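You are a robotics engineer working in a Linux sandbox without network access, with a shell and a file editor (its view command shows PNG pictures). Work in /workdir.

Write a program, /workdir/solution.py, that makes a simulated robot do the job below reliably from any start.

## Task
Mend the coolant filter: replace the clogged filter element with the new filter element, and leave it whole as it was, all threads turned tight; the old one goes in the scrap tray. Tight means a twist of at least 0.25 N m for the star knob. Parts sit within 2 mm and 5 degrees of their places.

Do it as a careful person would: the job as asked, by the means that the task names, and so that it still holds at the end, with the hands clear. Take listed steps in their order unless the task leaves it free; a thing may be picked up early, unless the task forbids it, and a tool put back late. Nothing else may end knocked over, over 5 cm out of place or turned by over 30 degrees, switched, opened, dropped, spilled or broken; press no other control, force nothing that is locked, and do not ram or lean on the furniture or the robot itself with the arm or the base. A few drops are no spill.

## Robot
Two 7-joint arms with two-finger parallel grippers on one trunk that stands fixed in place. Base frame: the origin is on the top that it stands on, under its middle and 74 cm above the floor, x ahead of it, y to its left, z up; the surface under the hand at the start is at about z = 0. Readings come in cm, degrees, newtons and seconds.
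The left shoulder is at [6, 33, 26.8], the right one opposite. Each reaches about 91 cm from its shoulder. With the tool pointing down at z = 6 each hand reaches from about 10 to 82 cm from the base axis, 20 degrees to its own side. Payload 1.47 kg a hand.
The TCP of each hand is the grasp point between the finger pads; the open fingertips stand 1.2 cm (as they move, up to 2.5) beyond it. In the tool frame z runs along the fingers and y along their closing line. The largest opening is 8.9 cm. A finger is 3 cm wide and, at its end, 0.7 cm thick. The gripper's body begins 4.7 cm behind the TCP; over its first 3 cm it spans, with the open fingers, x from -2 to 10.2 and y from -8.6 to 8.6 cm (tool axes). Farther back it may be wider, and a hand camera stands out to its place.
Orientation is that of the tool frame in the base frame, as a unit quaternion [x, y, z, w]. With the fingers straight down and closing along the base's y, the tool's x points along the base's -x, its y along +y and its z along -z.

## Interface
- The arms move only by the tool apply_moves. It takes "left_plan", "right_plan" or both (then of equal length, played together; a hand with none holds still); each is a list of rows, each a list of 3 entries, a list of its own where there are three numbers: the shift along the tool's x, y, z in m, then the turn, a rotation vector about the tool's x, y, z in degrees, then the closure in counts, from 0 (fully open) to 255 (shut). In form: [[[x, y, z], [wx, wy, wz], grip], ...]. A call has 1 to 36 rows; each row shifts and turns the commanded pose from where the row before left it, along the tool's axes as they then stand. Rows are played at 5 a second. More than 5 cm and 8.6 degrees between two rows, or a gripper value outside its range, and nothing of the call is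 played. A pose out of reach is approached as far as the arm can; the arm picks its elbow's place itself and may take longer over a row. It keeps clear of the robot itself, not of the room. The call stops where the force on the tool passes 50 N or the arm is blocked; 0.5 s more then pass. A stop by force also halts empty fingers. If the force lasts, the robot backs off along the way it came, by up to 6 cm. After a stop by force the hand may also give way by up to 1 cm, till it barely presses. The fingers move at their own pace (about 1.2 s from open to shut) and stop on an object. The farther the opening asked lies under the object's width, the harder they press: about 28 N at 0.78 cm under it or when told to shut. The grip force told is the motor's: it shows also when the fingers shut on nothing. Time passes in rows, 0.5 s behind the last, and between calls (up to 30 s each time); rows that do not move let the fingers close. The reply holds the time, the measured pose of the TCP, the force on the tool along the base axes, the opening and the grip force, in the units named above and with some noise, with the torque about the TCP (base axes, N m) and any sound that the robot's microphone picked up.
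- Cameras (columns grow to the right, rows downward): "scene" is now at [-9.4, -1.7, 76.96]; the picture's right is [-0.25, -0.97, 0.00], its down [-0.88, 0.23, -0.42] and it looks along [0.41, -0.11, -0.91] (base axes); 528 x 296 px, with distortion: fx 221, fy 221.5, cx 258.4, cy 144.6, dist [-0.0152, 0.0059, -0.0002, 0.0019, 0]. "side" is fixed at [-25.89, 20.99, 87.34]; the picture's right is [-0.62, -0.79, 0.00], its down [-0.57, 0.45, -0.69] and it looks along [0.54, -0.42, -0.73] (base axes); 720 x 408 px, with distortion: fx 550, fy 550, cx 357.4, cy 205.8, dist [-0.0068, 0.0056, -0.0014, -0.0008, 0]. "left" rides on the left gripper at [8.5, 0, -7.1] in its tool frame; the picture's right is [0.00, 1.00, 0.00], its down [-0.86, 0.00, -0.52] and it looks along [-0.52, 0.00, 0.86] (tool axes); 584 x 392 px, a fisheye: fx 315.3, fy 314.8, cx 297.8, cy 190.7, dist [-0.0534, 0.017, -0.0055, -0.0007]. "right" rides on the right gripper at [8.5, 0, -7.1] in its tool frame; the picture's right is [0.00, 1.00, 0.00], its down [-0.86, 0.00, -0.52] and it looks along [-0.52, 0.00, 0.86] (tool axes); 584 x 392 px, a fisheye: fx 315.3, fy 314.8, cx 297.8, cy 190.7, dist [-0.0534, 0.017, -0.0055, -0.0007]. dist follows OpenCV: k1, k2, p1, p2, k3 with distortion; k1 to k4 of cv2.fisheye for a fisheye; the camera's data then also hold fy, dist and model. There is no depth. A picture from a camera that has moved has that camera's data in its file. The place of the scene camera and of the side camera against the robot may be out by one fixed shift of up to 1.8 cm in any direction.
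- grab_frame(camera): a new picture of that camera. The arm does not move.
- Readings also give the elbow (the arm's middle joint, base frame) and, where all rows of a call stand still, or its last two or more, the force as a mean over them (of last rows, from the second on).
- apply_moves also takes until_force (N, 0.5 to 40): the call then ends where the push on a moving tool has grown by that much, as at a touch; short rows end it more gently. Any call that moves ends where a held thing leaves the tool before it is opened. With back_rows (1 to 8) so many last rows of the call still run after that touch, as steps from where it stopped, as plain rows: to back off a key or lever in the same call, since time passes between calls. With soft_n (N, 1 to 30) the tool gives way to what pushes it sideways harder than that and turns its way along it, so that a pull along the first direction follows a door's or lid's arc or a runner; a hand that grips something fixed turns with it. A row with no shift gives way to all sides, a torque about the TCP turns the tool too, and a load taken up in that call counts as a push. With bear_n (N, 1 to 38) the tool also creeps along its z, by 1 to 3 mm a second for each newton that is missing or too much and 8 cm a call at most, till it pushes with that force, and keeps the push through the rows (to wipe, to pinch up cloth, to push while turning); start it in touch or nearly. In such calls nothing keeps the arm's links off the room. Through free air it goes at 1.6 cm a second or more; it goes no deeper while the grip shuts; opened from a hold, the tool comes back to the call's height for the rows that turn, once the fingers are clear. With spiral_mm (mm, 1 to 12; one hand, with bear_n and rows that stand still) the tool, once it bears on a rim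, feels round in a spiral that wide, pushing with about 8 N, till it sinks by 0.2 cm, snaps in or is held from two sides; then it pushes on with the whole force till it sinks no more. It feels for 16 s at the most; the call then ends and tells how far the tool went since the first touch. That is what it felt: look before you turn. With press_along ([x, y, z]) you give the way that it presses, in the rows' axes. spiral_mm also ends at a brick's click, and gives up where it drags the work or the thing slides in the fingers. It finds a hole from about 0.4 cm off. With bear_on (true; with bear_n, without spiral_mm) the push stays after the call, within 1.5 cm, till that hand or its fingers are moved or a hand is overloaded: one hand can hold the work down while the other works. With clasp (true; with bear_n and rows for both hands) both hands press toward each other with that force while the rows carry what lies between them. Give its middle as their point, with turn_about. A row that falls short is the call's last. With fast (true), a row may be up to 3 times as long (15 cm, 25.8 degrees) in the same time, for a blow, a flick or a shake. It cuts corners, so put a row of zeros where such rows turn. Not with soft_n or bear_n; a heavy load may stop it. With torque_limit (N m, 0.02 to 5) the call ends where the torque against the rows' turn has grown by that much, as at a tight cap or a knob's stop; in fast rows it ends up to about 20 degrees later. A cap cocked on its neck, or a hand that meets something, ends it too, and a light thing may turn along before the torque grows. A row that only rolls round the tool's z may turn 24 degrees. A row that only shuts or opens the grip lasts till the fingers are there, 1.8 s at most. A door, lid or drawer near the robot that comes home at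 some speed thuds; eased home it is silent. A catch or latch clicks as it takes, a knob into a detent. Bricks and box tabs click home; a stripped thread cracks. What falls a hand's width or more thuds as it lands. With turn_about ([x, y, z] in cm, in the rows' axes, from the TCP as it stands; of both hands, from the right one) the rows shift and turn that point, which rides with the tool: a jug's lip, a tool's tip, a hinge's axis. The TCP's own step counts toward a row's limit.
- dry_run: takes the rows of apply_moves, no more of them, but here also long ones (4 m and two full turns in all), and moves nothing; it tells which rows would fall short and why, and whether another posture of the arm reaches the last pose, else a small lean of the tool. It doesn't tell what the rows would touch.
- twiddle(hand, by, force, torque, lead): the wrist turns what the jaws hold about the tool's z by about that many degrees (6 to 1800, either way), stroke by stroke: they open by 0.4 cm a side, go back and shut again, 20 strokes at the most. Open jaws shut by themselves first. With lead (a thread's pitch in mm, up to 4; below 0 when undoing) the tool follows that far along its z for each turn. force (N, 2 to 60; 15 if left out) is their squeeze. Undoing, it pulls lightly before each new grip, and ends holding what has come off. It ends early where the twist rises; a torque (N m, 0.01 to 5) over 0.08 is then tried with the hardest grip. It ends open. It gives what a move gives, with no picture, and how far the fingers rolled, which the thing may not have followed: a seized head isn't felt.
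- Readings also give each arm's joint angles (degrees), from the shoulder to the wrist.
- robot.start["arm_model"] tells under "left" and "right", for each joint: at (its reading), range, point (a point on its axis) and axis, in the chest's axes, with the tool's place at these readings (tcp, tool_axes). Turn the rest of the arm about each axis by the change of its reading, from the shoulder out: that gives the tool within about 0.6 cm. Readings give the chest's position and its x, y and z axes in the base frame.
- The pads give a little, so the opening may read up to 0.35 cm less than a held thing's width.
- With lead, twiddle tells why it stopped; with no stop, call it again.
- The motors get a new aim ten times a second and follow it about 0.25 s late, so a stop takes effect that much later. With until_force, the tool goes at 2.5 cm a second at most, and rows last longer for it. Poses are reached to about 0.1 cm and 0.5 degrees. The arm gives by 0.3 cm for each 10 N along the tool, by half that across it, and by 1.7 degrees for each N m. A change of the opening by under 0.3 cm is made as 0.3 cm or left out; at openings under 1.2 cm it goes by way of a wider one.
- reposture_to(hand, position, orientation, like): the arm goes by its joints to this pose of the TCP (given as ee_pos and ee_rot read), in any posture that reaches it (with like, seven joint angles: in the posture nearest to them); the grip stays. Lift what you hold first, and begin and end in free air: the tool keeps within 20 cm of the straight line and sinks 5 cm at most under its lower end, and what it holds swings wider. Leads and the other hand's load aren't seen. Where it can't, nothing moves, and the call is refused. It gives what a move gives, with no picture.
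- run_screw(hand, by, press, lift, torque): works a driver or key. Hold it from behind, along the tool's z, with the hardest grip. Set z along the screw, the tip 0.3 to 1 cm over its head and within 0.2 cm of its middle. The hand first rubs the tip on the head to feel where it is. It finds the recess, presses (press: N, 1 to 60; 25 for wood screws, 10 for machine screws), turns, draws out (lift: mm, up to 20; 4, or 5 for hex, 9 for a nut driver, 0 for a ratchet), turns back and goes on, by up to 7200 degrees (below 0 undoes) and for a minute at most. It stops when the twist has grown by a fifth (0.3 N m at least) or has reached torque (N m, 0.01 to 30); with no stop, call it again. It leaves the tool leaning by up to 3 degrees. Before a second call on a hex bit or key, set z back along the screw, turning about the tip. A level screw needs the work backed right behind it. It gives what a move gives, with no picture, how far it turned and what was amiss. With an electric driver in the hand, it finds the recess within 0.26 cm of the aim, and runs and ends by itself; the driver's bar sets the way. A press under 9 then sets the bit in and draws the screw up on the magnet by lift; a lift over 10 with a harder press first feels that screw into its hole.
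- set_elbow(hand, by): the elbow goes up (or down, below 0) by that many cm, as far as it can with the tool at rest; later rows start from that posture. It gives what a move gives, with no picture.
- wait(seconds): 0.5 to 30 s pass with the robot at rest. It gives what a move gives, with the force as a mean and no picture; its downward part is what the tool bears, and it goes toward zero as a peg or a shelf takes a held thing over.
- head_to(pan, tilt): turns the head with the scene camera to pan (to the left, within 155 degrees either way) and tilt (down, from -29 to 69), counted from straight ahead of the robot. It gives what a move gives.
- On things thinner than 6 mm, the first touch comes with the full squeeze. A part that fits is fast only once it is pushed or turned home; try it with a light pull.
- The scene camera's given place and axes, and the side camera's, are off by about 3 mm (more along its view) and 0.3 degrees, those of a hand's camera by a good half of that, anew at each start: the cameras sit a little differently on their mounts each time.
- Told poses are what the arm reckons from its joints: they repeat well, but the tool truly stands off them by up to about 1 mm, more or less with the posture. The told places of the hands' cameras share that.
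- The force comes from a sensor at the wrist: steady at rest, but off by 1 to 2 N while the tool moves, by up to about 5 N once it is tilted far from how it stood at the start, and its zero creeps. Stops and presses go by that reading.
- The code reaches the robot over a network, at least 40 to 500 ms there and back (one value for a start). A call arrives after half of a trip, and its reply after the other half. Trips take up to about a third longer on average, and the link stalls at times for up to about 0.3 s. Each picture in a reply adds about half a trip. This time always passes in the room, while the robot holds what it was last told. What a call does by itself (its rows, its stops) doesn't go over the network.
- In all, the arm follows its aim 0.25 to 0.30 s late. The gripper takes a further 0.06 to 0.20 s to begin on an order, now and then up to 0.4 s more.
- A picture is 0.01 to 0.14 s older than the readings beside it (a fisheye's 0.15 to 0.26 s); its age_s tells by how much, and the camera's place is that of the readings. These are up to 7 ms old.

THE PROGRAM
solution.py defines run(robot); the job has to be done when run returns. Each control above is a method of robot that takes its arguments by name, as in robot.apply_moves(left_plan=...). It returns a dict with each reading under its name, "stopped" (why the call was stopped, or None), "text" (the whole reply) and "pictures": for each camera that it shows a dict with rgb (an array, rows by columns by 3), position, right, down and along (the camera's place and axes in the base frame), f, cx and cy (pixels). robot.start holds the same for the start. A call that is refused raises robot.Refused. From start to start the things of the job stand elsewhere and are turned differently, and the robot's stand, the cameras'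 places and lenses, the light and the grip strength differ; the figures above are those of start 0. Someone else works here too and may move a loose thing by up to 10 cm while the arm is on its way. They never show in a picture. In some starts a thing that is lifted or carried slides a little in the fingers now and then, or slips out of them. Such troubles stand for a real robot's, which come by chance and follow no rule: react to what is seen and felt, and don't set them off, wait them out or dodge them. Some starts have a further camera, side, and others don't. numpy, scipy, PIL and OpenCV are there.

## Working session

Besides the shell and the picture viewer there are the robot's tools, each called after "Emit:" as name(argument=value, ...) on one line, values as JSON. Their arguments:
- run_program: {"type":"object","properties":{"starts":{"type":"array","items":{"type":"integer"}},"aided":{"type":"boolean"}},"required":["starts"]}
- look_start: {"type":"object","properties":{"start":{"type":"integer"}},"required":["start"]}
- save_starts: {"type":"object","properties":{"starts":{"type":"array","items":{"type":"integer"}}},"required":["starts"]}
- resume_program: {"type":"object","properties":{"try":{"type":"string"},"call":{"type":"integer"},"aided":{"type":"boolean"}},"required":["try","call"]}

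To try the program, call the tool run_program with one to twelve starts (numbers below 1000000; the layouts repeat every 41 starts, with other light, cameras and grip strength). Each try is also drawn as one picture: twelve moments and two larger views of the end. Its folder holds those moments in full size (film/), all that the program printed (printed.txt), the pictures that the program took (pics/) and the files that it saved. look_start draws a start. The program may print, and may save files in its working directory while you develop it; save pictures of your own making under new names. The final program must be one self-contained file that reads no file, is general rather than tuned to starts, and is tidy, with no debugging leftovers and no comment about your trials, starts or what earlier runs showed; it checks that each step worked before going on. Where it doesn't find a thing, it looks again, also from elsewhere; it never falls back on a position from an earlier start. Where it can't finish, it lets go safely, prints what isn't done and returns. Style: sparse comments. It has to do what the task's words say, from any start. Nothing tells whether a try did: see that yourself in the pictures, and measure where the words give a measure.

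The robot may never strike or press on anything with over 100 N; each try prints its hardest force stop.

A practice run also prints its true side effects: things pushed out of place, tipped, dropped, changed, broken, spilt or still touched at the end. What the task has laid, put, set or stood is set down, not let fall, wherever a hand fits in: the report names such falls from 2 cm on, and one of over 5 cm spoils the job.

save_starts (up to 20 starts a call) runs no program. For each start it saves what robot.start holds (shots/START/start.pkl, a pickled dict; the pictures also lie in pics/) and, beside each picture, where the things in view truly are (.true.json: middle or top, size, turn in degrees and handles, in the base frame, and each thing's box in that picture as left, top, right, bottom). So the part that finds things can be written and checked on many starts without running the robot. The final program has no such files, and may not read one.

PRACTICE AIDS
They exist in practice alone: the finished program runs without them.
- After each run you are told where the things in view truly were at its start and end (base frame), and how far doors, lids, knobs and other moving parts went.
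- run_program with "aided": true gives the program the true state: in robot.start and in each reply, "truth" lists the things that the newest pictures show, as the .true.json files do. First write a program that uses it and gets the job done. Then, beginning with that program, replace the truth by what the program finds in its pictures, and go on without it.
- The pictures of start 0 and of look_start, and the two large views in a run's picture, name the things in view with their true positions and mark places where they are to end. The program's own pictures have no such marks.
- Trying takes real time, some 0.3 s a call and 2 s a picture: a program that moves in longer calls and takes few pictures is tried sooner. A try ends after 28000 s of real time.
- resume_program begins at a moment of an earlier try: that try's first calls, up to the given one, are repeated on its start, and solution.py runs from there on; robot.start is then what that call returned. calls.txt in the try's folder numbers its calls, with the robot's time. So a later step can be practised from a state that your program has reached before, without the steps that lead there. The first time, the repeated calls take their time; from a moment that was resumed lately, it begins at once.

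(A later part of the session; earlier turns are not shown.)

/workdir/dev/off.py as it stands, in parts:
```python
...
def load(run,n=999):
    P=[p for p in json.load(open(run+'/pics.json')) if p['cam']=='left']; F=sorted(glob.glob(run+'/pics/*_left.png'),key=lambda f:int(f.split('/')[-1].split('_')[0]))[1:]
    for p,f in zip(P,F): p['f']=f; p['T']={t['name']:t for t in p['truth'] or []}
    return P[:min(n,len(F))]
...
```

Emit:
run_program(starts=[182,183,184,185,186,187,188,189,190,191,192,193], aided=true)

```text
start 182: the program ran to its end; ended at 923 s after 468 calls; force stops 0; side effects: none; picture: runs/030_start182/film.png
truly, at the start (base frame, cm): new filter element middle [43.1, 49.1, 3.2], turned -95.0 degrees; filter bowl middle [29.5, 49.5, 8.1], turned -90.0 degrees; sealing collar middle [29.5, 49.5, 13.2], turned -90.0 degrees; star knob middle [29.5, 49.5, 14.8], turned -90.0 degrees; filter scrap top [23.9, 29.6, 0.4], turned -124.0 degrees; leaflet middle [62.7, 41.7, 13.3], turned -96.0 degrees; red plug middle [24.1, 2.0, 0.6], turned -90.0 degrees; red air tube middle [38.5, 2.2, 0.4]; white plug middle [24.1, 7.5, 0.6], turned -90.0 degrees; white air tube middle [38.5, 7.7, 0.4]; yellow plug middle [24.1, -3.5, 0.6], turned -90.0 degrees; yellow air tube middle [38.5, -3.3, 0.4]; red plug middle [52.9, 2.0, 0.6], turned -90.0 degrees; white plug middle [52.9, 7.5, 0.6], turned -90.0 degrees; yellow plug middle [52.9, -3.5, 0.6], turned -90.0 degrees
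truly, at the end (base frame, cm): new filter element middle [29.5, 49.5, 7.3], turned -84.0 degrees; filter bowl middle [29.5, 49.5, 8.1], turned -130.0 degrees; sealing collar middle [29.6, 49.5, 13.2], turned -97.0 degrees; star knob middle [29.5, 49.5, 14.8], turned 35.0 degrees; clogged filter element middle [22.6, 28.9, 3.6], turned 58.0 degrees; filter scrap top [23.8, 29.7, 0.4], turned -124.0 degrees; scrap tray middle [23.8, 29.7, 1.5], turned -124.0 degrees; white air tube middle [38.5, 7.7, 0.4]; white plug middle [24.1, 7.5, 0.6], turned -90.0 degrees; leaflet middle [62.7, 41.7, 13.3], turned -96.0 degrees; red air tube middle [38.5, 2.2, 0.4]; white plug middle [52.9, 7.5, 0.6], turned -90.0 degrees; red plug middle [24.1, 2.0, 0.6], turned -90.0 degrees; red plug middle [52.9, 2.0, 0.6], turned -90.0 degrees; yellow air tube middle [38.5, -3.3, 0.4]; yellow plug middle [24.1, -3.5, 0.6], turned -90.0 degrees
Trying again: the left arm could not go on
Trying again: the left arm could not go on
Trying again: the left arm could not go on
The filter has its new element, and the knob is tight at 0.37 N m.

start 183: the program ran to its end; ended at 938 s after 427 calls; force stops 0; side effects: filter clogged was dropped, not set down; picture: runs/030_start183/film.png
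truly, at the start (base frame, cm): new filter element middle [14.2, -15.1, 3.2], turned 135.0 degrees; filter bowl middle [14.1, -0.7, 8.1], turned -45.0 degrees; sealing collar middle [14.1, -0.7, 13.2], turned -45.0 degrees; star knob middle [14.1, -0.7, 14.8], turned -45.0 degrees; filter scrap top [32.8, -2.6, 0.4], turned -24.0 degrees; white plug middle [40.0, -34.2, 0.6], turned -45.0 degrees; red plug middle [43.9, -38.1, 0.6], turned -45.0 degrees; leaflet middle [47.4, 18.0, 13.3], turned -49.0 degrees; yellow plug middle [47.8, -42.0, 0.6], turned -45.0 degrees; white air tube middle [50.1, -23.9, 0.4]; scrap tray middle [32.8, -2.6, 1.5], turned -24.0 degrees; red air tube middle [54.0, -27.8, 0.4]; yellow air tube middle [57.8, -31.7, 0.4]; white plug middle [60.4, -13.8, 0.6], turned -45.0 degrees; red plug middle [64.3, -17.7, 0.6], turned -45.0 degrees
truly, at the end (base frame, cm): new filter element middle [14.1, -0.7, 7.3], turned 119.0 degrees; filter bowl middle [14.1, -0.7, 8.1], turned -42.0 degrees; sealing collar middle [14.1, -0.7, 13.2], turned -60.0 degrees; star knob middle [14.1, -0.7, 14.8], turned 86.0 degrees; clogged filter element middle [33.3, -2.6, 3.6], turned -16.0 degrees; filter scrap top [32.9, -2.6, 0.4], turned -24.0 degrees; scrap tray middle [32.9, -2.6, 1.5], turned -24.0 degrees; leaflet middle [47.4, 18.0, 13.3], turned -49.0 degrees; white air tube middle [50.1, -23.9, 0.4]; white plug middle [60.4, -13.8, 0.6], turned -45.0 degrees; white plug middle [40.0, -34.2, 0.6], turned -45.0 degrees; red air tube middle [54.0, -27.8, 0.4]
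Trying again: the left arm could not go on
Trying again: the left arm could not go on
Trying again: the left arm could not go on
The filter has its new element, and the knob is tight at 0.37 N m.

start 184: the program ran to its end; ended at 749 s after 372 calls; force stops 0; side effects: filter clogged was dropped, not set down; picture: runs/030_start184/film.png
truly, at the start (base frame, cm): new filter element middle [40.3, -18.0, 3.2], turned 116.0 degrees; filter bowl middle [29.5, -10.5, 8.1], turned -90.0 degrees; sealing collar middle [29.5, -10.5, 13.2], turned -90.0 degrees; star knob middle [29.5, -10.5, 14.8], turned -90.0 degrees; filter scrap top [26.8, -31.4, 0.4], turned -109.0 degrees; scrap tray middle [26.8, -31.4, 1.5], turned -109.0 degrees; white air tube middle [38.5, -52.3, 0.4]; white plug middle [24.1, -52.5, 0.6], turned -90.0 degrees; red air tube middle [38.5, -57.8, 0.4]; red plug middle [24.1, -58.0, 0.6], turned -90.0 degrees
truly, at the end (base frame, cm): new filter element middle [29.5, -10.5, 7.3], turned 110.0 degrees; filter bowl middle [29.5, -10.5, 8.1], turned -91.0 degrees; sealing collar middle [29.5, -10.5, 13.2], turned -90.0 degrees; star knob middle [29.5, -10.5, 14.8], turned 29.0 degrees; clogged filter element middle [29.5, -28.3, 3.6], turned -83.0 degrees; filter scrap top [26.8, -31.4, 0.4], turned -109.0 degrees; scrap tray middle [26.8, -31.4, 1.5], turned -109.0 degrees; white plug middle [24.1, -52.5, 0.6], turned -90.0 degrees
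Trying again: the left arm could not go on
Trying again: the left arm could not go on
The filter has its new element, and the knob is tight at 0.35 N m.

start 185: the program ran to its end; ended at 939 s after 466 calls; force stops 0; side effects: none; picture: runs/030_start185/film.png
truly, at the start (base frame, cm): new filter element middle [11.4, -6.5, 3.2], turned -19.0 degrees; filter bowl middle [24.5, -5.5, 8.1], turned -90.0 degrees; sealing collar middle [24.5, -5.5, 13.2], turned -90.0 degrees; star knob middle [24.5, -5.5, 14.8], turned -90.0 degrees; filter scrap top [33.4, -23.8, 0.4], turned -116.0 degrees; white plug middle [47.9, -47.5, 0.6], turned -90.0 degrees; red plug middle [47.9, -53.0, 0.6], turned -90.0 degrees; white air tube middle [33.5, -47.3, 0.4]; yellow plug middle [47.9, -58.5, 0.6], turned -90.0 degrees; red air tube middle [33.5, -52.8, 0.4]; yellow air tube middle [33.5, -58.3, 0.4]; tube chart middle [62.3, -74.5, 13.3], turned -90.0 degrees; scrap tray middle [33.4, -23.8, 1.5], turned -116.0 degrees; white plug middle [19.1, -47.5, 0.6], turned -90.0 degrees; leaflet middle [58.6, -14.2, 13.3], turned -87.0 degrees
truly, at the end (base frame, cm): new filter element middle [24.5, -5.5, 7.3], turned 1.0 degrees; filter bowl middle [24.5, -5.5, 8.1], turned -91.0 degrees; sealing collar middle [24.5, -5.5, 13.2], turned -79.0 degrees; star knob middle [24.5, -5.5, 14.8], turned 6.0 degrees; clogged filter element middle [33.5, -24.0, 3.6], turned -86.0 degrees; filter scrap top [33.4, -23.9, 0.4], turned -116.0 degrees; scrap tray middle [33.4, -23.9, 1.5], turned -116.0 degrees; leaflet middle [58.6, -14.2, 13.3], turned -87.0 degrees; white air tube middle [33.5, -47.3, 0.4]; white plug middle [19.1, -47.5, 0.6], turned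 -90.0 degrees
Trying again: the left arm could not go on
Trying again: the left arm could not go on
Trying again: the left arm could not go on
The filter has its new element, and the knob is tight at 0.35 N m.

start 186: the program ran to its end; ended at 1336 s after 770 calls; force stops 0; side effects: none; picture: runs/030_start186/film.png
truly, at the start (base frame, cm): new filter element middle [5.7, -8.5, 3.2], turned 156.0 degrees; filter bowl middle [17.7, -4.2, 8.1], turned -45.0 degrees; sealing collar middle [17.7, -4.2, 13.2], turned -45.0 degrees; star knob middle [17.7, -4.2, 14.8], turned -45.0 degrees; filter scrap top [30.5, -17.3, 0.4], turned -74.0 degrees; leaflet middle [45.1, 15.4, 13.3], turned -61.0 degrees; scrap tray middle [30.5, -17.3, 1.5], turned -74.0 degrees; white air tube middle [53.6, -27.4, 0.4]; white plug middle [63.9, -17.4, 0.6], turned -45.0 degrees; yellow plug middle [51.3, -45.5, 0.6], turned -45.0 degrees; red plug middle [47.5, -41.6, 0.6], turned -45.0 degrees
truly, at the end (base frame, cm): new filter element middle [17.7, -4.3, 7.3], turned -169.0 degrees; filter bowl middle [17.7, -4.2, 8.1], turned -46.0 degrees; sealing collar middle [17.6, -4.2, 13.2], turned 46.0 degrees; star knob middle [17.7, -4.2, 14.8], turned -84.0 degrees; clogged filter element middle [30.6, -17.8, 3.6], turned -36.0 degrees; filter scrap top [30.5, -17.3, 0.4], turned -74.0 degrees; scrap tray middle [30.5, -17.3, 1.5], turned -74.0 degrees; white plug middle [43.6, -37.8, 0.6], turned -45.0 degrees; white air tube middle [53.6, -27.4, 0.4]; red plug middle [47.5, -41.6, 0.6], turned -45.0 degrees; red air tube middle [57.5, -31.3, 0.4]; white plug middle [63.9, -17.4, 0.6], turned -45.0 degrees
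 not go on
Trying again: stopped in row 2 (left hand): the arm was blocked (forearm on something outside)
Trying again: stopped in row 3 (left hand): the arm was blocked (forearm on something outside)
Trying again: stopped in row 5 (left hand): the arm was blocked (forearm on something outside)
Trying again: the left arm could not go on
Trying again: the left arm could not go on
Trying again: star knob: the fingers met something
The filter has its new element, and the knob is tight at 0.39 N m.

start 187: the program ran to its end; ended at 1014 s after 354 calls; force stops 0; side effects: none; picture: runs/030_start187/film.png
truly, at the start (base frame, cm): new filter element middle [7.7, -9.4, 3.2], turned -175.0 degrees; filter bowl middle [19.5, -0.5, 8.1], turned -90.0 degrees; sealing collar middle [19.5, -0.5, 13.2], turned -90.0 degrees; star knob middle [19.5, -0.5, 14.8], turned -90.0 degrees; filter scrap top [23.1, -18.3, 0.4], turned -79.0 degrees; leaflet middle [57.2, -18.7, 13.3], turned -93.0 degrees; white air tube middle [28.5, -42.3, 0.4]; white plug middle [42.9, -42.5, 0.6], turned -90.0 degrees; scrap tray middle [23.1, -18.3, 1.5], turned -79.0 degrees; red air tube middle [28.5, -47.8, 0.4]; red plug middle [42.9, -48.0, 0.6], turned -90.0 degrees; white plug middle [14.1, -42.5, 0.6], turned -90.0 degrees; yellow air tube middle [28.5, -53.3, 0.4]; yellow plug middle [42.9, -53.5, 0.6], turned -90.0 degrees; red plug middle [14.1, -48.0, 0.6], turned -90.0 degrees
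truly, at the end (base frame, cm): new filter element middle [7.7, -9.4, 3.2], turned -175.0 degrees; filter bowl middle [19.5, -0.5, 8.1], turned -90.0 degrees; sealing collar middle [19.5, -0.5, 13.2], turned -90.0 degrees; star knob middle [25.2, 0.8, 1.5], turned -126.0 degrees; filter scrap top [23.1, -18.3, 0.4], turned -79.0 degrees; scrap tray middle [23.1, -18.3, 1.5], turned -79.0 degrees; leaflet middle [57.2, -18.7, 13.3], turned -93.0 degrees
left arm could not go on
Trying again: the star knob is out of reach
Trying again: the star knob is out of reach
Trying again: the star knob is out of reach
Trying again: the star knob is out of reach
Trying again: the star knob is out of reach
Trying again: the star knob is out of reach
Trying again: the star knob is out of reach
Stopped: the star knob could not be brought to its place
Not done: take off the star knob; take off the sealing collar; take off the filter bowl; take off the element

start 188: the program ran to its end; ended at 1657 s after 741 calls; force stops 0; side effects: filter knob on the floor; filter clogged was dropped, not set down; picture: runs/030_start188/film.png
truly, at the start (base frame, cm): new filter element middle [16.9, -20.8, 3.2], turned 154.0 degrees; filter bowl middle [24.5, -5.5, 8.1], turned -90.0 degrees; sealing collar middle [24.5, -5.5, 13.2], turned -90.0 degrees; star knob middle [24.5, -5.5, 14.8], turned -90.0 degrees; filter scrap top [29.2, -21.6, 0.4], turned -88.0 degrees; leaflet middle [51.0, -1.8, 13.3], turned -102.0 degrees; scrap tray middle [29.2, -21.6, 1.5], turned -88.0 degrees; red plug middle [47.9, -53.0, 0.6], turned -90.0 degrees; white plug middle [47.9, -47.5, 0.6], turned -90.0 degrees; red air tube middle [33.5, -52.8, 0.4]; yellow plug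 middle [47.9, -58.5, 0.6], turned -90.0 degrees; white air tube middle [33.5, -47.3, 0.4]; yellow air tube middle [33.5, -58.3, 0.4]; tube chart middle [62.3, -74.5, 13.3], turned -90.0 degrees; red plug middle [19.1, -53.0, 0.6], turned -90.0 degrees; white plug middle [19.1, -47.5, 0.6], turned -90.0 degrees
truly, at the end (base frame, cm): new filter element middle [24.5, -5.5, 7.3], turned 167.0 degrees; filter bowl middle [24.5, -5.5, 8.1], turned 165.0 degrees; sealing collar middle [24.5, -5.5, 13.2], turned -176.0 degrees; star knob middle [-48.2, 28.3, -72.7], turned 107.0 degrees; clogged filter element middle [29.2, -23.8, 2.5], turned 44.0 degrees; filter scrap top [29.3, -21.6, 0.4], turned -88.0 degrees; leaflet middle [51.0, -1.8, 13.3], turned -102.0 degrees; scrap tray middle [29.3, -21.6, 1.5], turned -88.0 degrees
Trying again: the left arm could not go on
Trying again: the left arm could not go on
Trying again: the left arm could not go on
Trying again: the star knob is out of reach
Trying again: the star knob is out of reach
CAP reached

start 189: the program ran to its end; ended at 918 s after 470 calls; force stops 0; side effects: none; picture: runs/030_start189/film.png
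truly, at the start (base frame, cm): new filter element middle [18.9, 5.5, 3.2], turned -6.0 degrees; filter bowl middle [14.1, -0.7, 8.1], turned -45.0 degrees; sealing collar middle [14.1, -0.7, 13.2], turned -45.0 degrees; star knob middle [14.1, -0.7, 14.8], turned -45.0 degrees; filter scrap top [20.7, -18.4, 0.4], turned -123.0 degrees; white plug middle [40.0, -34.2, 0.6], turned -45.0 degrees; leaflet middle [53.8, 13.9, 13.3], turned -48.0 degrees; red plug middle [43.9, -38.1, 0.6], turned -45.0 degrees; white air tube middle [50.1, -23.9, 0.4]; yellow plug middle [47.8, -42.0, 0.6], turned -45.0 degrees; scrap tray middle [20.7, -18.4, 1.5], turned -123.0 degrees; red air tube middle [54.0, -27.8, 0.4]; yellow air tube middle [57.8, -31.7, 0.4]
truly, at the end (base frame, cm): new filter element middle [14.2, -0.7, 7.3], turned -2.0 degrees; filter bowl middle [14.2, -0.7, 8.1], turned 9.0 degrees; sealing collar middle [14.1, -0.8, 13.2], turned -121.0 degrees; star knob middle [14.1, -0.7, 14.8], turned -55.0 degrees; clogged filter element middle [21.2, -18.6, 3.6], turned -43.0 degrees; filter scrap top [20.8, -18.6, 0.4], turned -123.0 degrees; scrap tray middle [20.8, -18.6, 1.5], turned -123.0 degrees; white plug middle [40.0, -34.2, 0.6], turned -45.0 degrees; white air tube middle [50.1, -23.9, 0.4]; red air tube middle [54.0, -27.8, 0.4]
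Trying again: the left arm could not go on
Trying again: the left arm could not go on
Trying again: the left arm could not go on
The filter has its new element, and the knob is tight at 0.35 N m.

start 190: the program ran to its end; ended at 1130 s after 603 calls; force stops 0; side effects: none; picture: runs/030_start190/film.png
truly, at the start (base frame, cm): new filter element middle [3.2, -9.6, 3.2], turned 73.0 degrees; filter bowl middle [19.5, -0.5, 8.1], turned -90.0 degrees; sealing collar middle [19.5, -0.5, 13.2], turned -90.0 degrees; star knob middle [19.5, -0.5, 14.8], turned -90.0 degrees; filter scrap top [27.0, -15.6, 0.4], turned -76.0 degrees; leaflet middle [55.5, -16.3, 13.3], turned -88.0 degrees; white plug middle [42.9, -42.5, 0.6], turned -90.0 degrees; white air tube middle [28.5, -42.3, 0.4]; red plug middle [42.9, -48.0, 0.6], turned -90.0 degrees; scrap tray middle [27.0, -15.6, 1.5], turned -76.0 degrees; red air tube middle [28.5, -47.8, 0.4]; yellow plug middle [42.9, -53.5, 0.6], turned -90.0 degrees; yellow air tube middle [28.5, -53.3, 0.4]; white plug middle [14.1, -42.5, 0.6], turned -90.0 degrees; red plug middle [14.1, -48.0, 0.6], turned -90.0 degrees
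truly, at the end (base frame, cm): new filter element middle [19.5, -0.5, 7.3], turned 57.0 degrees; filter bowl middle [19.5, -0.5, 8.1], turned 29.0 degrees; sealing collar middle [19.5, -0.5, 13.2], turned -96.0 degrees; star knob middle [19.5, -0.5, 14.8], turned -2.0 degrees; clogged filter element middle [27.5, -16.0, 3.6], turned -88.0 degrees; filter scrap top [27.0, -15.7, 0.4], turned -76.0 degrees; scrap tray middle [27.0, -15.7, 1.5], turned -76.0 degrees; leaflet middle [57.6, -16.1, 13.3], turned -94.0 degrees; white air tube middle [28.5, -42.3, 0.4]; white plug middle [14.1, -42.5, 0.6], turned -90.0 degrees; white plug middle [42.9, -42.5, 0.6], turned -90.0 degrees; red air tube middle [28.5, -47.8, 0.4]
Trying again: the left arm could not go on
Trying again: the left arm could not go on
Trying again: the left arm could not go on
Trying again: the knob did not take the thread
The filter has its new element, and the knob is tight at 0.34 N m.

start 191: the program ran to its end; ended at 957 s after 519 calls; force stops 0; side effects: none; picture: runs/030_start191/film.png
truly, at the start (base frame, cm): new filter element middle [11.1, -11.7, 3.2], turned -162.0 degrees; filter bowl middle [19.5, -0.5, 8.1], turned -90.0 degrees; sealing collar middle [19.5, -0.5, 13.2], turned -90.0 degrees; star knob middle [19.5, -0.5, 14.8], turned -90.0 degrees; filter scrap top [27.6, -17.4, 0.4], turned -100.0 degrees; white plug middle [42.9, -42.5, 0.6], turned -90.0 degrees; red plug middle [42.9, -48.0, 0.6], turned -90.0 degrees; yellow plug middle [42.9, -53.5, 0.6], turned -90.0 degrees; white air tube middle [28.5, -42.3, 0.4]; red air tube middle [28.5, -47.8, 0.4]; leaflet middle [51.0, -5.6, 13.3], turned -87.0 degrees; yellow air tube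 middle [28.5, -53.3, 0.4]; tube chart middle [57.3, -69.5, 13.3], turned -90.0 degrees; white plug middle [14.1, -42.5, 0.6], turned -90.0 degrees; red plug middle [14.1, -48.0, 0.6], turned -90.0 degrees; scrap tray middle [27.6, -17.4, 1.5], turned -100.0 degrees
truly, at the end (base frame, cm): new filter element middle [19.5, -0.5, 7.3], turned -147.0 degrees; filter bowl middle [19.5, -0.5, 8.1], turned 12.0 degrees; sealing collar middle [19.5, -0.5, 13.2], turned -97.0 degrees; star knob middle [19.5, -0.5, 14.8], turned -167.0 degrees; clogged filter element middle [28.2, -18.2, 3.6], turned -90.0 degrees; filter scrap top [28.0, -17.7, 0.4], turned -103.0 degrees; scrap tray middle [28.0, -17.7, 1.5], turned -103.0 degrees; leaflet middle [51.1, -6.9, 13.3], turned -87.0 degrees; white air tube middle [28.5, -42.3, 0.4]; white plug middle [14.1, -42.5, 0.6], turned -90.0 degrees; white plug middle [42.9, -42.5, 0.6], turned -90.0 degrees; red air tube middle [28.5, -47.8, 0.4]; red plug middle [14.1, -48.0, 0.6], turned -90.0 degrees; red plug middle [42.9, -48.0, 0.6], turned -90.0 degrees
Trying again: the left arm could not go on
Trying again: the left arm could not go on
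Trying again: the left arm could not go on
The filter has its new element, and the knob is tight at 0.38 N m.

start 192: the program ran to its end; ended at 925 s after 557 calls; force stops 0; side effects: none; picture: runs/030_start192/film.png
truly, at the start (base frame, cm): new filter element middle [15.8, 2.4, 3.2], turned 171.0 degrees; filter bowl middle [24.5, -5.5, 8.1], turned -90.0 degrees; sealing collar middle [24.5, -5.5, 13.2], turned -90.0 degrees; star knob middle [24.5, -5.5, 14.8], turned -90.0 degrees; filter scrap top [33.2, -24.5, 0.4], turned -74.0 degrees; white plug middle [47.9, -47.5, 0.6], turned -90.0 degrees; red plug middle [47.9, -53.0, 0.6], turned -90.0 degrees; yellow plug middle [47.9, -58.5, 0.6], turned -90.0 degrees; white air tube middle [33.5, -47.3, 0.4]; red air tube middle [33.5, -52.8, 0.4]; yellow air tube middle [33.5, -58.3, 0.4]; leaflet middle [55.3, -10.9, 13.3], turned -82.0 degrees; tube chart middle [62.3, -74.5, 13.3], turned -90.0 degrees; white plug middle [19.1, -47.5, 0.6], turned -90.0 degrees; red plug middle [19.1, -53.0, 0.6], turned -90.0 degrees; scrap tray middle [33.2, -24.5, 1.5], turned -74.0 degrees
truly, at the end (base frame, cm): new filter element middle [24.5, -5.5, 7.3], turned 179.0 degrees; filter bowl middle [24.5, -5.5, 8.1], turned -91.0 degrees; sealing collar middle [24.5, -5.5, 13.2], turned -92.0 degrees; star knob middle [24.5, -5.5, 14.8], turned 25.0 degrees; clogged filter element middle [33.5, -25.1, 3.6], turned -89.0 degrees; filter scrap top [33.2, -24.5, 0.4], turned -74.0 degrees; scrap tray middle [33.2, -24.5, 1.5], turned -74.0 degrees; leaflet middle [53.1, -16.3, 13.3], turned -77.0 degrees; white air tube middle [33.5, -47.3, 0.4]; white plug middle [19.1, -47.5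, 0.6], turned -90.0 degrees
Trying again: the left arm could not go on
Trying again: the left arm could not go on
The filter has its new element, and the knob is tight at 0.35 N m.

start 193: the program ran to its end; ended at 867 s after 508 calls; force stops 0; side effects: filter clogged was dropped, not set down; picture: runs/030_start193/film.png
truly, at the start (base frame, cm): new filter element middle [16.8, -11.1, 3.2], turned 10.0 degrees; filter bowl middle [29.5, -10.5, 8.1], turned -90.0 degrees; sealing collar middle [29.5, -10.5, 13.2], turned -90.0 degrees; star knob middle [29.5, -10.5, 14.8], turned -90.0 degrees; filter scrap top [23.4, -28.9, 0.4], turned -85.0 degrees; leaflet middle [60.3, -6.8, 13.3], turned -104.0 degrees; white air tube middle [38.5, -52.3, 0.4]; red air tube middle [38.5, -57.8, 0.4]; white plug middle [24.1, -52.5, 0.6], turned -90.0 degrees; yellow air tube middle [38.5, -63.3, 0.4]; red plug middle [24.1, -58.0, 0.6], turned -90.0 degrees; scrap tray middle [23.4, -28.9, 1.5], turned -85.0 degrees; yellow plug middle [24.1, -63.5, 0.6], turned -90.0 degrees; white plug middle [52.9, -52.5, 0.6], turned -90.0 degrees; red plug middle [52.9, -58.0, 0.6], turned -90.0 degrees; yellow plug middle [52.9, -63.5, 0.6], turned -90.0 degrees
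truly, at the end (base frame, cm): new filter element middle [29.5, -10.5, 7.3], turned 25.0 degrees; filter bowl middle [29.5, -10.5, 8.1], turned -75.0 degrees; sealing collar middle [29.5, -10.6, 13.2], turned -44.0 degrees; star knob middle [29.5, -10.5, 14.8], turned 28.0 degrees; clogged filter element middle [26.0, -28.4, 3.6], turned -101.0 degrees; filter scrap top [23.4, -28.9, 0.4], turned -85.0 degrees; scrap tray middle [23.4, -28.9, 1.5], turned -85.0 degrees; leaflet middle [60.3, -6.8, 13.3], turned -104.0 degrees; white plug middle [24.1, -52.5, 0.6], turned -90.0 degrees
Trying again: the left arm could not go on
Trying again: the left arm could not go on
Trying again: the left arm could not go on
The filter has its new element, and the knob is tight at 0.36 N m.
```

```bash
cd /workdir; for s in 182 183 184 185 186 187 188 189 190 191 192 193; do echo == $s; grep -a "DROP\|seek \|Trying again: [^t]\|reach" runs/030_start$s/notes.txt | cut -c1-125 | awk '!seen[substr($0,12)]++' | head -12; done
```

```text
== 182
[120 t234] DROP filter bowl at [22.79 60.13 23.45]
[141 t278] seek filter bowl [ 2.76 87.63  3.05] err [ 0.06 -0.17  0.15] tilt 90/90
[157 t312] DROP element retainer at [38.96 38.02 16.08]
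[178 t363] seek element retainer [43.2  44.81  1.  ] err [-0.1  -0.09  0.  ] tilt 0/0
[194 t400] DROP clogged filter element at [28.17 30.94 21.97]
[214 t447] seek clogged filter element [32.03 38.39  2.3 ] err [-0.17 -0.01  0.1 ] tilt 89/90
[348 t679] seek filter bowl [40.   68.17  4.73] err [-0.1  -0.13  0.03] tilt 0/0
== 183
[134 t273] DROP element retainer at [ 21.02 -21.    10.46]
[153 t333] seek element retainer [ 21.94 -20.31   0.99] err [-0.06 -0.01 -0.01] tilt 0/0
[167 t370] DROP clogged filter element at [33.08 -2.71 13.96]
[186 t415] seek clogged filter element [33.14 -2.63  3.62] err [-0.06 -0.03  0.02] tilt 0/0
[221 t502] seek new filter element [  8.11 -18.83   3.21] err [-0.09 -0.03  0.01] tilt 0/0
[321 t690] DROP star knob at [ 21.89 -11.55  18.48]
[340 t740] seek star knob [ 25.   -11.94   1.4 ] err [ 0.   -0.04 -0.1 ] tilt 51/48
== 184
[79 t170] DROP star knob at [ 17.03 -14.01  12.81]
[98 t221] seek star knob [ 16.95 -14.23   1.24] err [ 0.05 -0.03 -0.06] tilt 0/0
[177 t358] DROP clogged filter element at [ 27.24 -30.66  19.42]
[196 t402] seek clogged filter element [ 29.52 -28.32   3.61] err [ 0.02 -0.02  0.01] tilt 0/0
== 185
[141 t261] DROP element retainer at [37.82  6.27 18.92]
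[164 t309] seek element retainer [27.62  7.16  1.  ] err [ 0.12 -0.04 -0.  ] tilt 0/0
[265 t496] DROP sealing collar at [37.04 -8.88 17.98]
[284 t538] seek sealing collar [ 37.31 -10.     0.39] err [ 0.11 -0.1  -0.01] tilt 0/0
[329 t632] seek star knob [36.07  2.61  1.38] err [ 0.27  0.11 -0.12] tilt 46/47
[345 t670] DROP star knob at [36.96 -5.61 18.1 ]
[365 t722] seek star knob [39.31 -7.87  1.4 ] err [ 0.11 -0.07 -0.1 ] tilt 48/47
== 186
[201 t329] DROP element retainer at [15.79 -6.84 18.98]
[220 t383] seek element retainer [ -4.94 -18.21   0.99] err [-0.04  0.09 -0.01] tilt 180/180
Trying again: stopped in row 2 (left hand): the arm was blocked (forearm on something outside)
Trying again: stopped in row 3 (left hand): the arm was blocked (forearm on something outside)
[324 t558] seek element retainer [47.89 -9.63  0.99] err [-0.01  0.07 -0.01] tilt 180/180
Trying again: stopped in row 5 (left hand): the arm was blocked (forearm on something outside)
[405 t690] seek element retainer [49.38 -9.86  1.41] err [-0.02  0.04  0.01] tilt 127/128
[526 t876] DROP sealing collar at [ 17.05 -10.64  18.14]
[545 t915] seek sealing collar [ 17.77 -12.19   0.39] err [-0.03  0.01 -0.01] tilt 0/180
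[601 t1001] DROP star knob at [28.59 -1.43 18.51]
[626 t1067] seek star knob [40.52 12.82  1.82] err [ 0.02  0.02 -0.08] tilt 89/90
Trying again: star knob: the fingers met something
== 187
[81 t188] DROP star knob at [25.02 -2.62 18.46]
[100 t238] seek star knob [25.2   0.73  1.54] err [ 0.   -0.07  0.04] tilt 49/47
Trying again: the star knob is out of reach
[120 t302] seek star knob [25.2   0.73  1.49] err [-0.   -0.07 -0.01] tilt 50/47
[140 t367] seek star knob [25.21  0.71  1.47] err [ 0.01 -0.09 -0.03] tilt 49/47
[256 t698] seek star knob [25.17  0.84  1.69] err [-0.03  0.04  0.19] tilt 93/47
[276 t769] seek star knob [25.19  0.72  1.51] err [-0.01 -0.08  0.01] tilt 50/47
[333 t933] seek star knob [25.19  0.71  1.48] err [-0.01 -0.09 -0.02] tilt 49/47
[353 t1006] seek star knob [25.2   0.73  1.48] err [-0.   -0.07 -0.02] tilt 49/47
== 188
[81 t174] DROP star knob at [ 12.97 -11.96  12.82]
[198 t535] seek star knob [-4.06 -2.69  1.47] err [ 44.14 -30.99  74.17] tilt 54/180
[213 t566] DROP sealing collar at [ 13.03 -11.99  12.43]
[232 t610] seek sealing collar [10.18 -7.21  1.14] err [0.08 0.09 0.04] tilt 88/90
[287 t712] DROP clogged filter element at [ 28.77 -19.22  21.78]
[306 t755] seek clogged filter element [ 29.26 -23.78   2.65] err [0.06 0.02 0.15] tilt 91/90
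Trying again: the star knob is out of reach
[633 t1444] seek star knob [-3.7  -2.77  1.63] err [ 44.5  -31.07  74.33] tilt 53/180
CAP reached
== 189
[88 t184] DROP star knob at [24.49  0.03 18.48]
[108 t233] seek star knob [28.09 19.95  1.25] err [-0.01  0.05 -0.05] tilt 180/180
[124 t266] DROP sealing collar at [24.75  0.27 18.02]
[143 t309] seek sealing collar [22.1  -1.04  0.39] err [-0.   -0.04 -0.01] tilt 0/180
[259 t510] DROP filter bowl at [14.12 -0.77 23.68]
[270 t531] seek filter bowl [14.1  -0.75 10.17] err [-0.    0.05 -0.13] tilt 0/7
== 190
[185 t327] seek new filter element [  8.75 -16.07   3.22] err [-0.05  0.03  0.02] tilt 0/0
[223 t387] DROP element retainer at [28.9  -3.99 18.91]
[242 t438] seek element retainer [29.06 -3.76  1.  ] err [-0.04 -0.06 -0.  ] tilt 0/0
[282 t513] DROP filter bowl at [19.44 -0.61 23.67]
[302 t550] seek filter bowl [54.88 25.9   3.03] err [-0.02 -0.1   0.13] tilt 89/90
[353 t648] seek filter bowl [37.82 -6.79  4.73] err [0.02 0.01 0.03] tilt 0/0
[415 t753] DROP star knob at [24.83 -0.66 18.6 ]
[435 t805] seek star knob [45.19  6.59  1.39] err [-0.11 -0.01 -0.11] tilt 88/50
[469 t872] seek star knob [45.6   6.8   1.25] err [ 0.3   0.2  -0.25] tilt 0/50
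== 191
[120 t211] DROP filter bowl at [36.55 13.89 23.51]
[141 t248] seek filter bowl [34.43 10.59  4.71] err [ 0.03 -0.01  0.01] tilt 0/0
[238 t410] DROP filter bowl at [20.92  0.13 23.74]
[259 t448] seek filter bowl [31.42 -3.83  3.04] err [0.02 0.07 0.14] tilt 91/90
[308 t532] seek filter bowl [57.81 23.59  4.72] err [ 0.01 -0.01  0.02] tilt 0/0
[375 t660] seek star knob [33.47 -8.52  1.57] err [ 0.07 -0.02  0.07] tilt 53/50
[391 t693] DROP star knob at [32.38 -5.54 18.12]
[410 t739] seek star knob [24.02 -7.89  1.88] err [ 0.02  0.01 -0.02] tilt 90/90
== 192
[99 t173] DROP sealing collar at [ 19.9  -18.94   9.62]
[118 t213] seek sealing collar [ 20.43 -18.76   0.38] err [ 0.03 -0.06 -0.02] tilt 0/0
[218 t362] DROP element retainer at [27.16 -3.82 19.1 ]
[238 t412] seek element retainer [34.14 -3.49  0.99] err [-0.06  0.01 -0.01] tilt 180/180
[332 t566] seek element retainer [54.47 25.7   1.  ] err [-0.03  0.   -0.  ] tilt 180/180
== 193
[103 t175] DROP sealing collar at [40.93 -4.95 12.41]
[123 t223] seek sealing collar [47.24 -2.77  1.13] err [-0.06  0.03  0.03] tilt 90/90
[178 t309] DROP clogged filter element at [ 23.39 -29.42  13.96]
[197 t350] seek clogged filter element [ 25.96 -28.4    3.61] err [-0.04  0.    0.01] tilt 0/0
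[246 t436] DROP element retainer at [35.16 -3.93 18.92]
[265 t485] seek element retainer [36.26  0.51  1.42] err [-0.04  0.01  0.02] tilt 139/144
```

```bash
cd /workdir; cat > dev/lf.py <<'EOF'
import json,sys,numpy as np
for r in sys.argv[1:]:
    last=None
    for p in json.load(open(f'runs/{r}/pics.json')):
        for t in p['truth'] or []:
            if t['name']=='leaflet':
                c=np.array(t['centre'])
                if last is not None and np.linalg.norm(c-last[1])>0.3: print(r,'moved between',last[0],p['n'],last[1],c,p['label'])
                last=p['n'],c
EOF
python3 dev/lf.py 030_start190 030_start191 030_start192; grep -a "blocked" -B3 -A1 runs/030_start186/log.txt | cut -c1-260
```

```text
030_start190 moved between 435 441 [ 55.5 -16.3  13.3] [ 57.6 -16.1  13.3] look<confirm<approach<grasp
030_start191 moved between 301 305 [51.  -5.6 13.3] [50.7 -6.7 13.3] look<inspect<seek<one
030_start191 moved between 305 308 [50.7 -6.7 13.3] [51.1 -6.9 13.3] look<inspect<seek<one
030_start192 moved between 371 381 [ 55.3 -10.9  13.3] [ 53.7 -16.5  13.3] look<check_load<lower_onto<set_down
030_start192 moved between 386 396 [ 53.7 -16.5  13.3] [ 53.1 -16.3  13.3] look<confirm<approach<grasp
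269 attempt<lower_onto<set_down<fit apply l  t 469.2 [42.43, -10.83, 26.8] F [-0.3, 0.9, -0.2] Tz 0.02 w 3.64 27.3 J [15, 31, 44, 77, -10, 85, -114] 
270 attempt<lower_onto<set_down<fit apply l  t 470.3 [42.42, -10.82, 22.46] F [0.2, 0.7, 0.3] Tz 0.04 w 3.64 27.9 J [14, 40, 44, 73, -6, 89, -117] 
271 attempt<lower_onto<set_down<fit apply l  t 471.4 [42.42, -10.72, 18.1] F [0.0, 0.8, 0.2] Tz 0.06 w 3.64 27.7 J [14, 51, 44, 66, -2, 93, -120] 
272 attempt<lower_onto<set_down<fit apply l  t 472.7 [42.52, -10.7, 14.01] F [0.4, 0.8, 0.4] Tz 0.06 w 3.64 27.5 J [15, 62, 44, 56, 1, 100, -122] the left forearm leant on something, up to 16 N / stops so far: 1 / stopped in row 2 (left hand): the arm was bloc
273 attempt<lift<recover<one apply l  t 474.1 [45.45, -10.27, 16.63] F [0.35, 1.5, 0.64] Tz 0.09 w 3.64 28.3 J [23, 71, 42, 31, 0, 114, -121] stops so far: 1
--
279 attempt<lower_onto<set_down<recover apply l  t 483.8 [42.45, -10.66, 22.33] F [0.0, 0.8, -0.2] Tz 0.04 w 3.64 27.8 J [15, 39, 43, 73, -5, 88, -118] stops so far: 1
280 attempt<lower_onto<set_down<recover apply l  t 484.9 [42.39, -10.84, 18.26] F [0.0, 0.9, 0.3] Tz 0.06 w 3.64 28.0 J [15, 50, 43, 66, -1, 93, -120] stops so far: 1
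281 attempt<lower_onto<set_down<recover apply l  t 485.9 [42.63, -10.78, 14.04] F [-0.3, 0.8, 0.8] Tz 0.07 w 3.64 27.5 J [16, 62, 42, 56, 2, 100, -122] the left forearm leant on something, up to 10 N / stops so far: 1
282 attempt<lower_onto<set_down<recover apply l  t 486.9 [42.93, -11.45, 14.83] F [0.2, 0.6, 0.5] Tz 0.05 w 3.64 27.8 J [17, 64, 43, 52, 3, 102, -123] the left forearm leant on something, up to 51 N / hardest press of base, trunk or arm so far: 48 N / stops so
283 attempt<lift<recover<one apply l  t 487.9 [45.42, -10.96, 17.0] F [0.5, 0.8, 0.5] Tz 0.06 w 3.64 28.5 J [27, 76, 42, 18, 1, 119, -121] left hand out of reach, approached as far as the arm can: row 2 (row 2: the arm is stretched; short by 0.7 cm and 0.0 deg
--
371 attempt<lower_onto<set_down<fit apply l  t 632.6 [43.38, -9.72, 9.53] F [0.42, 1.4, 1.17] Tz 0.1 w 3.64 27.9 J [18, 81, 50, 34, -1, 112, -121] the left forearm leant on something, up to 4 N / hardest press of base, trunk or arm so far: 48 N / stops so far:
372 look<check_load<lower_onto<set_down PIC
#   load element retainer w 3.64 [41.97 -9.96  9.82] err [-0.03  0.04 -0.28] tilt 32/32  
373 attempt<lower_onto<set_down<fit apply l  t 634.5 [43.41, -10.18, 4.69] F [1.28, 1.67, 1.38] Tz 0.1 w 3.64 28.0 J [24, 88, 48, 23, -3, 114, -125] the left forearm leant on something, up to 27 N / hardest press of base, trunk or arm so far: 48 N / stops so f
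374 attempt<lift<recover<one apply l  t 635.4 [43.55, -10.09, 4.75] F [0.3, 1.0, 0.9] Tz 0.11 w 3.64 28.1 J [23, 88, 48, 25, -2, 113, -125] left hand out of reach, approached as far as the arm can: row 1 (row 1: the arm is stretched; short by 1.9 cm and 0.0 de
--
377 look<check_load<lower_onto<set_down PIC
#   load element retainer w 3.64 [42.   -9.98  9.86] err [-0.    0.02 -0.24] tilt 32/32  
378 attempt<lower_onto<set_down<recover apply l  t 640.8 [43.42, -10.23, 4.47] F [0.37, 1.12, 0.95] Tz 0.11 w 3.64 28.0 J [22, 86, 46, 27, -1, 112, -125] the left forearm leant on something, up to 25 N / hardest press of base, trunk or arm so far: 48 N / stops
379 feel<lower_onto<set_down<recover apply l {'until_force': 4} t 642.6 [43.45, -10.42, 3.44] F [0.3, 0.9, 0.9] Tz 0.09 w 3.64 27.5 J [26, 90, 46, 19, -2, 114, -127] the left forearm leant on something, up to 59 N / hardest press of base, trunk or arm so far: 
380 grip<release<lower_onto<set_down apply l  t 643.9 [43.49, -10.38, 3.47] F [0.33, 1.07, 0.98] Tz 0.11 w 5.24 0.0 J [26, 90, 46, 19, -2, 114, -127] the left forearm leant on something, up to 5 N / hardest press of base, trunk or arm so far: 58 N / stops so f
```

```bash
cd /workdir; python3 - <<'EOF'
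import json
for p in json.load(open('runs/030_start192/pics.json')):
    t=[t for t in p['truth'] or [] if t['name']=='leaflet']
    if t: print(t[0]); break
EOF
show(){ awk -v a=$2 -v b=$3 '($1+0>=a && $1+0<=b)' runs/$1/log.txt | grep -av "^#" | sed 's/ F \[[^]]*\] Tz [-0-9.]*//; s/apply l//; s/<one//' | cut -c1-150; }
show 030_start190 435 441; echo; show 030_start191 292 308; echo; show 030_start192 369 396; cat dev/kin.py | head -40
```

```text
{'name': 'leaflet', 'centre': [55.3, -10.9, 13.3], 'size': [42.0, 19.3, 26.5], 'yaw': -82.0, 'tilt': 0, 'foot_top_z': [0.0, 26.5]}
435 look<inspect<seek PIC
437 grip<approach<grasp<take   t 810.5 [40.49, 5.61, 19.97] w 6.4 0.1 J [34, -4, 5, 126, 0, 58, 49] 
438 attempt<approach<grasp<take   t 813.2 [47.54, 8.67, 22.83] w 6.4 0.0 J [26, 5, 0, 110, 11, 69, 63] 
439 attempt<approach<grasp<take   t 814.3 [47.52, 8.56, 14.95] w 6.4 0.0 J [22, 14, 0, 113, 21, 64, 53] 
440 attempt<approach<grasp<take   t 815.8 [47.49, 8.74, 7.04] w 6.4 0.1 J [20, 26, -1, 110, 32, 64, 41] 
441 look<confirm<approach<grasp PIC

292 look<look_past_load<survey<seek PIC
294 attempt<survey<seek   t 508.3 [57.79, 23.52, 29.97] w 8.88 0.1 J [53, 13, -48, 94, 10, 78, -7] 
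295 look<look_past_load<survey<seek PIC
297 attempt<survey<seek   t 513.0 [57.77, 23.44, 30.0] w 8.88 0.1 J [69, 21, -70, 93, 20, 80, 106] 
298 look<look_past_load<survey<seek PIC
300 attempt<inspect<seek   t 517.3 [53.75, 29.29, 19.96] w 8.88 0.2 J [79, 16, -80, 117, 18, 61, 116] 
301 look<inspect<seek PIC
303 attempt<inspect<seek   t 526.1 [53.79, 29.27, 19.96] w 8.88 0.1 J [52, 5, -49, 118, 4, 59, -133] 
304 attempt<inspect<seek   t 527.8 [52.06, 19.57, 19.96] w 8.83 0.1 J [57, 5, -42, 118, 4, 59, -132] 
305 look<inspect<seek PIC
307 attempt<inspect<seek   t 532.4 [58.41, 22.78, 20.03] w 8.88 0.1 J [62, 23, -59, 104, 22, 65, -60] 
308 look<inspect<seek PIC

369 attempt<trim<grasp<take   t 620.1 [52.7, 22.94, 2.93] w 6.36 0.1 J [-10, 33, 12, 110, 23, 59, 41] 
370 grip<grasp<take   t 621.5 [52.7, 22.94, 2.93] w 3.67 28.0 J [-10, 33, 12, 110, 23, 59, 41] 
371 look<note_load<grasp<take PIC
372 attempt<lift<take   t 623.7 [53.92, 24.64, 6.33] w 3.67 27.7 J [-11, 30, 12, 106, 22, 65, 42] 
374 attempt<lower_onto<set_down<fit   t 626.1 [53.91, 24.69, 10.37] w 3.67 27.5 J [-7, 21, 10, 112, 16, 61, 48] 
375 attempt<lower_onto<set_down<fit   t 627.1 [53.85, 24.57, 14.26] w 3.67 28.3 J [-3, 12, 10, 116, 9, 57, 57] 
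376 attempt<lower_onto<set_down<fit   t 630.1 [54.71, 27.67, 16.79] w 3.67 27.9 J [6, 12, 5, 111, -12, 64, 132] 
377 attempt<lower_onto<set_down<fit   t 631.2 [54.62, 27.71, 14.77] w 3.67 28.1 J [10, 20, 4, 104, -20, 73, 139] 
378 attempt<lower_onto<set_down<fit   t 632.3 [54.68, 27.69, 13.12] w 3.67 28.2 J [16, 29, 3, 96, -27, 83, 144] 
379 attempt<lower_onto<set_down<fit   t 633.3 [54.52, 27.57, 11.29] w 3.67 28.1 J [19, 38, 4, 88, -32, 93, 147] 
380 attempt<lower_onto<set_down<fit   t 634.6 [54.65, 27.74, 9.56] w 3.67 27.5 J [23, 49, 1, 78, -36, 103, 148] 
381 look<check_load<lower_onto<set_down PIC
382 attempt<lower_onto<set_down<fit   t 636.9 [54.82, 27.32, 3.71] w 3.67 27.8 J [23, 55, 1, 76, -35, 98, 150] 
383 feel<lower_onto<set_down<fit  {'until_force': 4} t 638.4 [54.8, 27.33, 2.59] w 3.67 27.9 J [23, 56, 0, 76, -34, 97, 151] stopped in row 5 (left ha
384 grip<release<lower_onto<set_down   t 639.6 [54.8, 27.33, 2.58] w 5.24 0.0 J [23, 56, 0, 76, -34, 97, 151] 
385 attempt<release<lower_onto<set_down   t 641.1 [56.79, 23.13, 5.45] w 5.24 0.0 J [27, 62, 0, 61, -33, 106, 148] 
386 look<confirm<lower_onto<set_down PIC
388 grip<approach<grasp<take   t 643.8 [56.79, 23.15, 5.45] w 4.44 0.0 J [27, 62, 0, 61, -33, 106, 148] 
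389 attempt<approach<grasp<take   t 644.9 [56.69, 23.06, 7.99] w 4.44 0.0 J [23, 48, 3, 76, -30, 95, 149] 
390 attempt<approach<grasp<take   t 646.1 [56.89, 23.18, 10.45] w 4.44 0.1 J [17, 37, 5, 87, -26, 84, 146] 
391 attempt<approach<grasp<take   t 647.2 [56.76, 23.12, 12.96] w 4.44 0.1 J [12, 27, 7, 96, -21, 74, 143] 
392 attempt<approach<grasp<take   t 648.1 [56.83, 23.18, 15.48] w 4.44 0.1 J [7, 19, 8, 104, -12, 65, 137] 
393 attempt<approach<grasp<take   t 655.3 [54.56, 24.46, 14.88] w 4.44 0.0 J [-12, 13, 27, 116, -17, 57, -62] 
394 attempt<approach<grasp<take   t 656.3 [54.63, 24.55, 11.62] w 4.44 0.0 J [-7, 18, 25, 114, -28, 59, -52] 
395 attempt<approach<grasp<take   t 657.7 [54.45, 24.44, 8.48] w 4.44 0.0 J [0, 25, 22, 112, -37, 63, -42] 
396 look<confirm<approach<grasp PIC
class Chain:
    def __init__(s,m,chest):
        s.q0=np.array(m['at']); s.P=np.array(m['point'])+chest; s.A=np.array(m['axis']); s.A/=np.linalg.norm(s.A,axis=1)[:,None]
        s.tcp=np.array(m['tcp'])+chest; s.R0=Rot.from_matrix(np.array(m['tool_axes']).T); s.rng=np.array(m['range'])
    def fk(s,q):
        R=Rot.identity(); t=np.zeros(3); P=[];A=[]
        for i in range(7):
            p=R.apply(s.P[i])+t; a=R.apply(s.A[i]); P.append(p);A.append(a)
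            Q=Rot.from_rotvec(a*(q[i]-s.q0[i]),degrees=True)
            R=Q*R; t=Q.apply(t-p)+p
        return R.apply(s.tcp)+t,R*s.R0,np.array(P),np.array(A)
    def ik(s,p,R,q,free=(0,1,3,5,6)):
        q=np.array(q,float); free=list(free)
        for _ in range(100):
            c,C,P,A=s.fk(q)
            e=np.r_[p-c,30*(R*C.inv()).as_rotvec()]
            if np.linalg.norm(e)<0.05: break
            J=np.r_[np.cross(A,c-P).T,30*A.T][:,free]
            d=np.degrees(np.linalg.solve(J.T@J+np.eye(len(free)),J.T@e)); d*=min(1,15/np.abs(d).max())
            q[free]+=d
        return q,np.linalg.norm(e)
```

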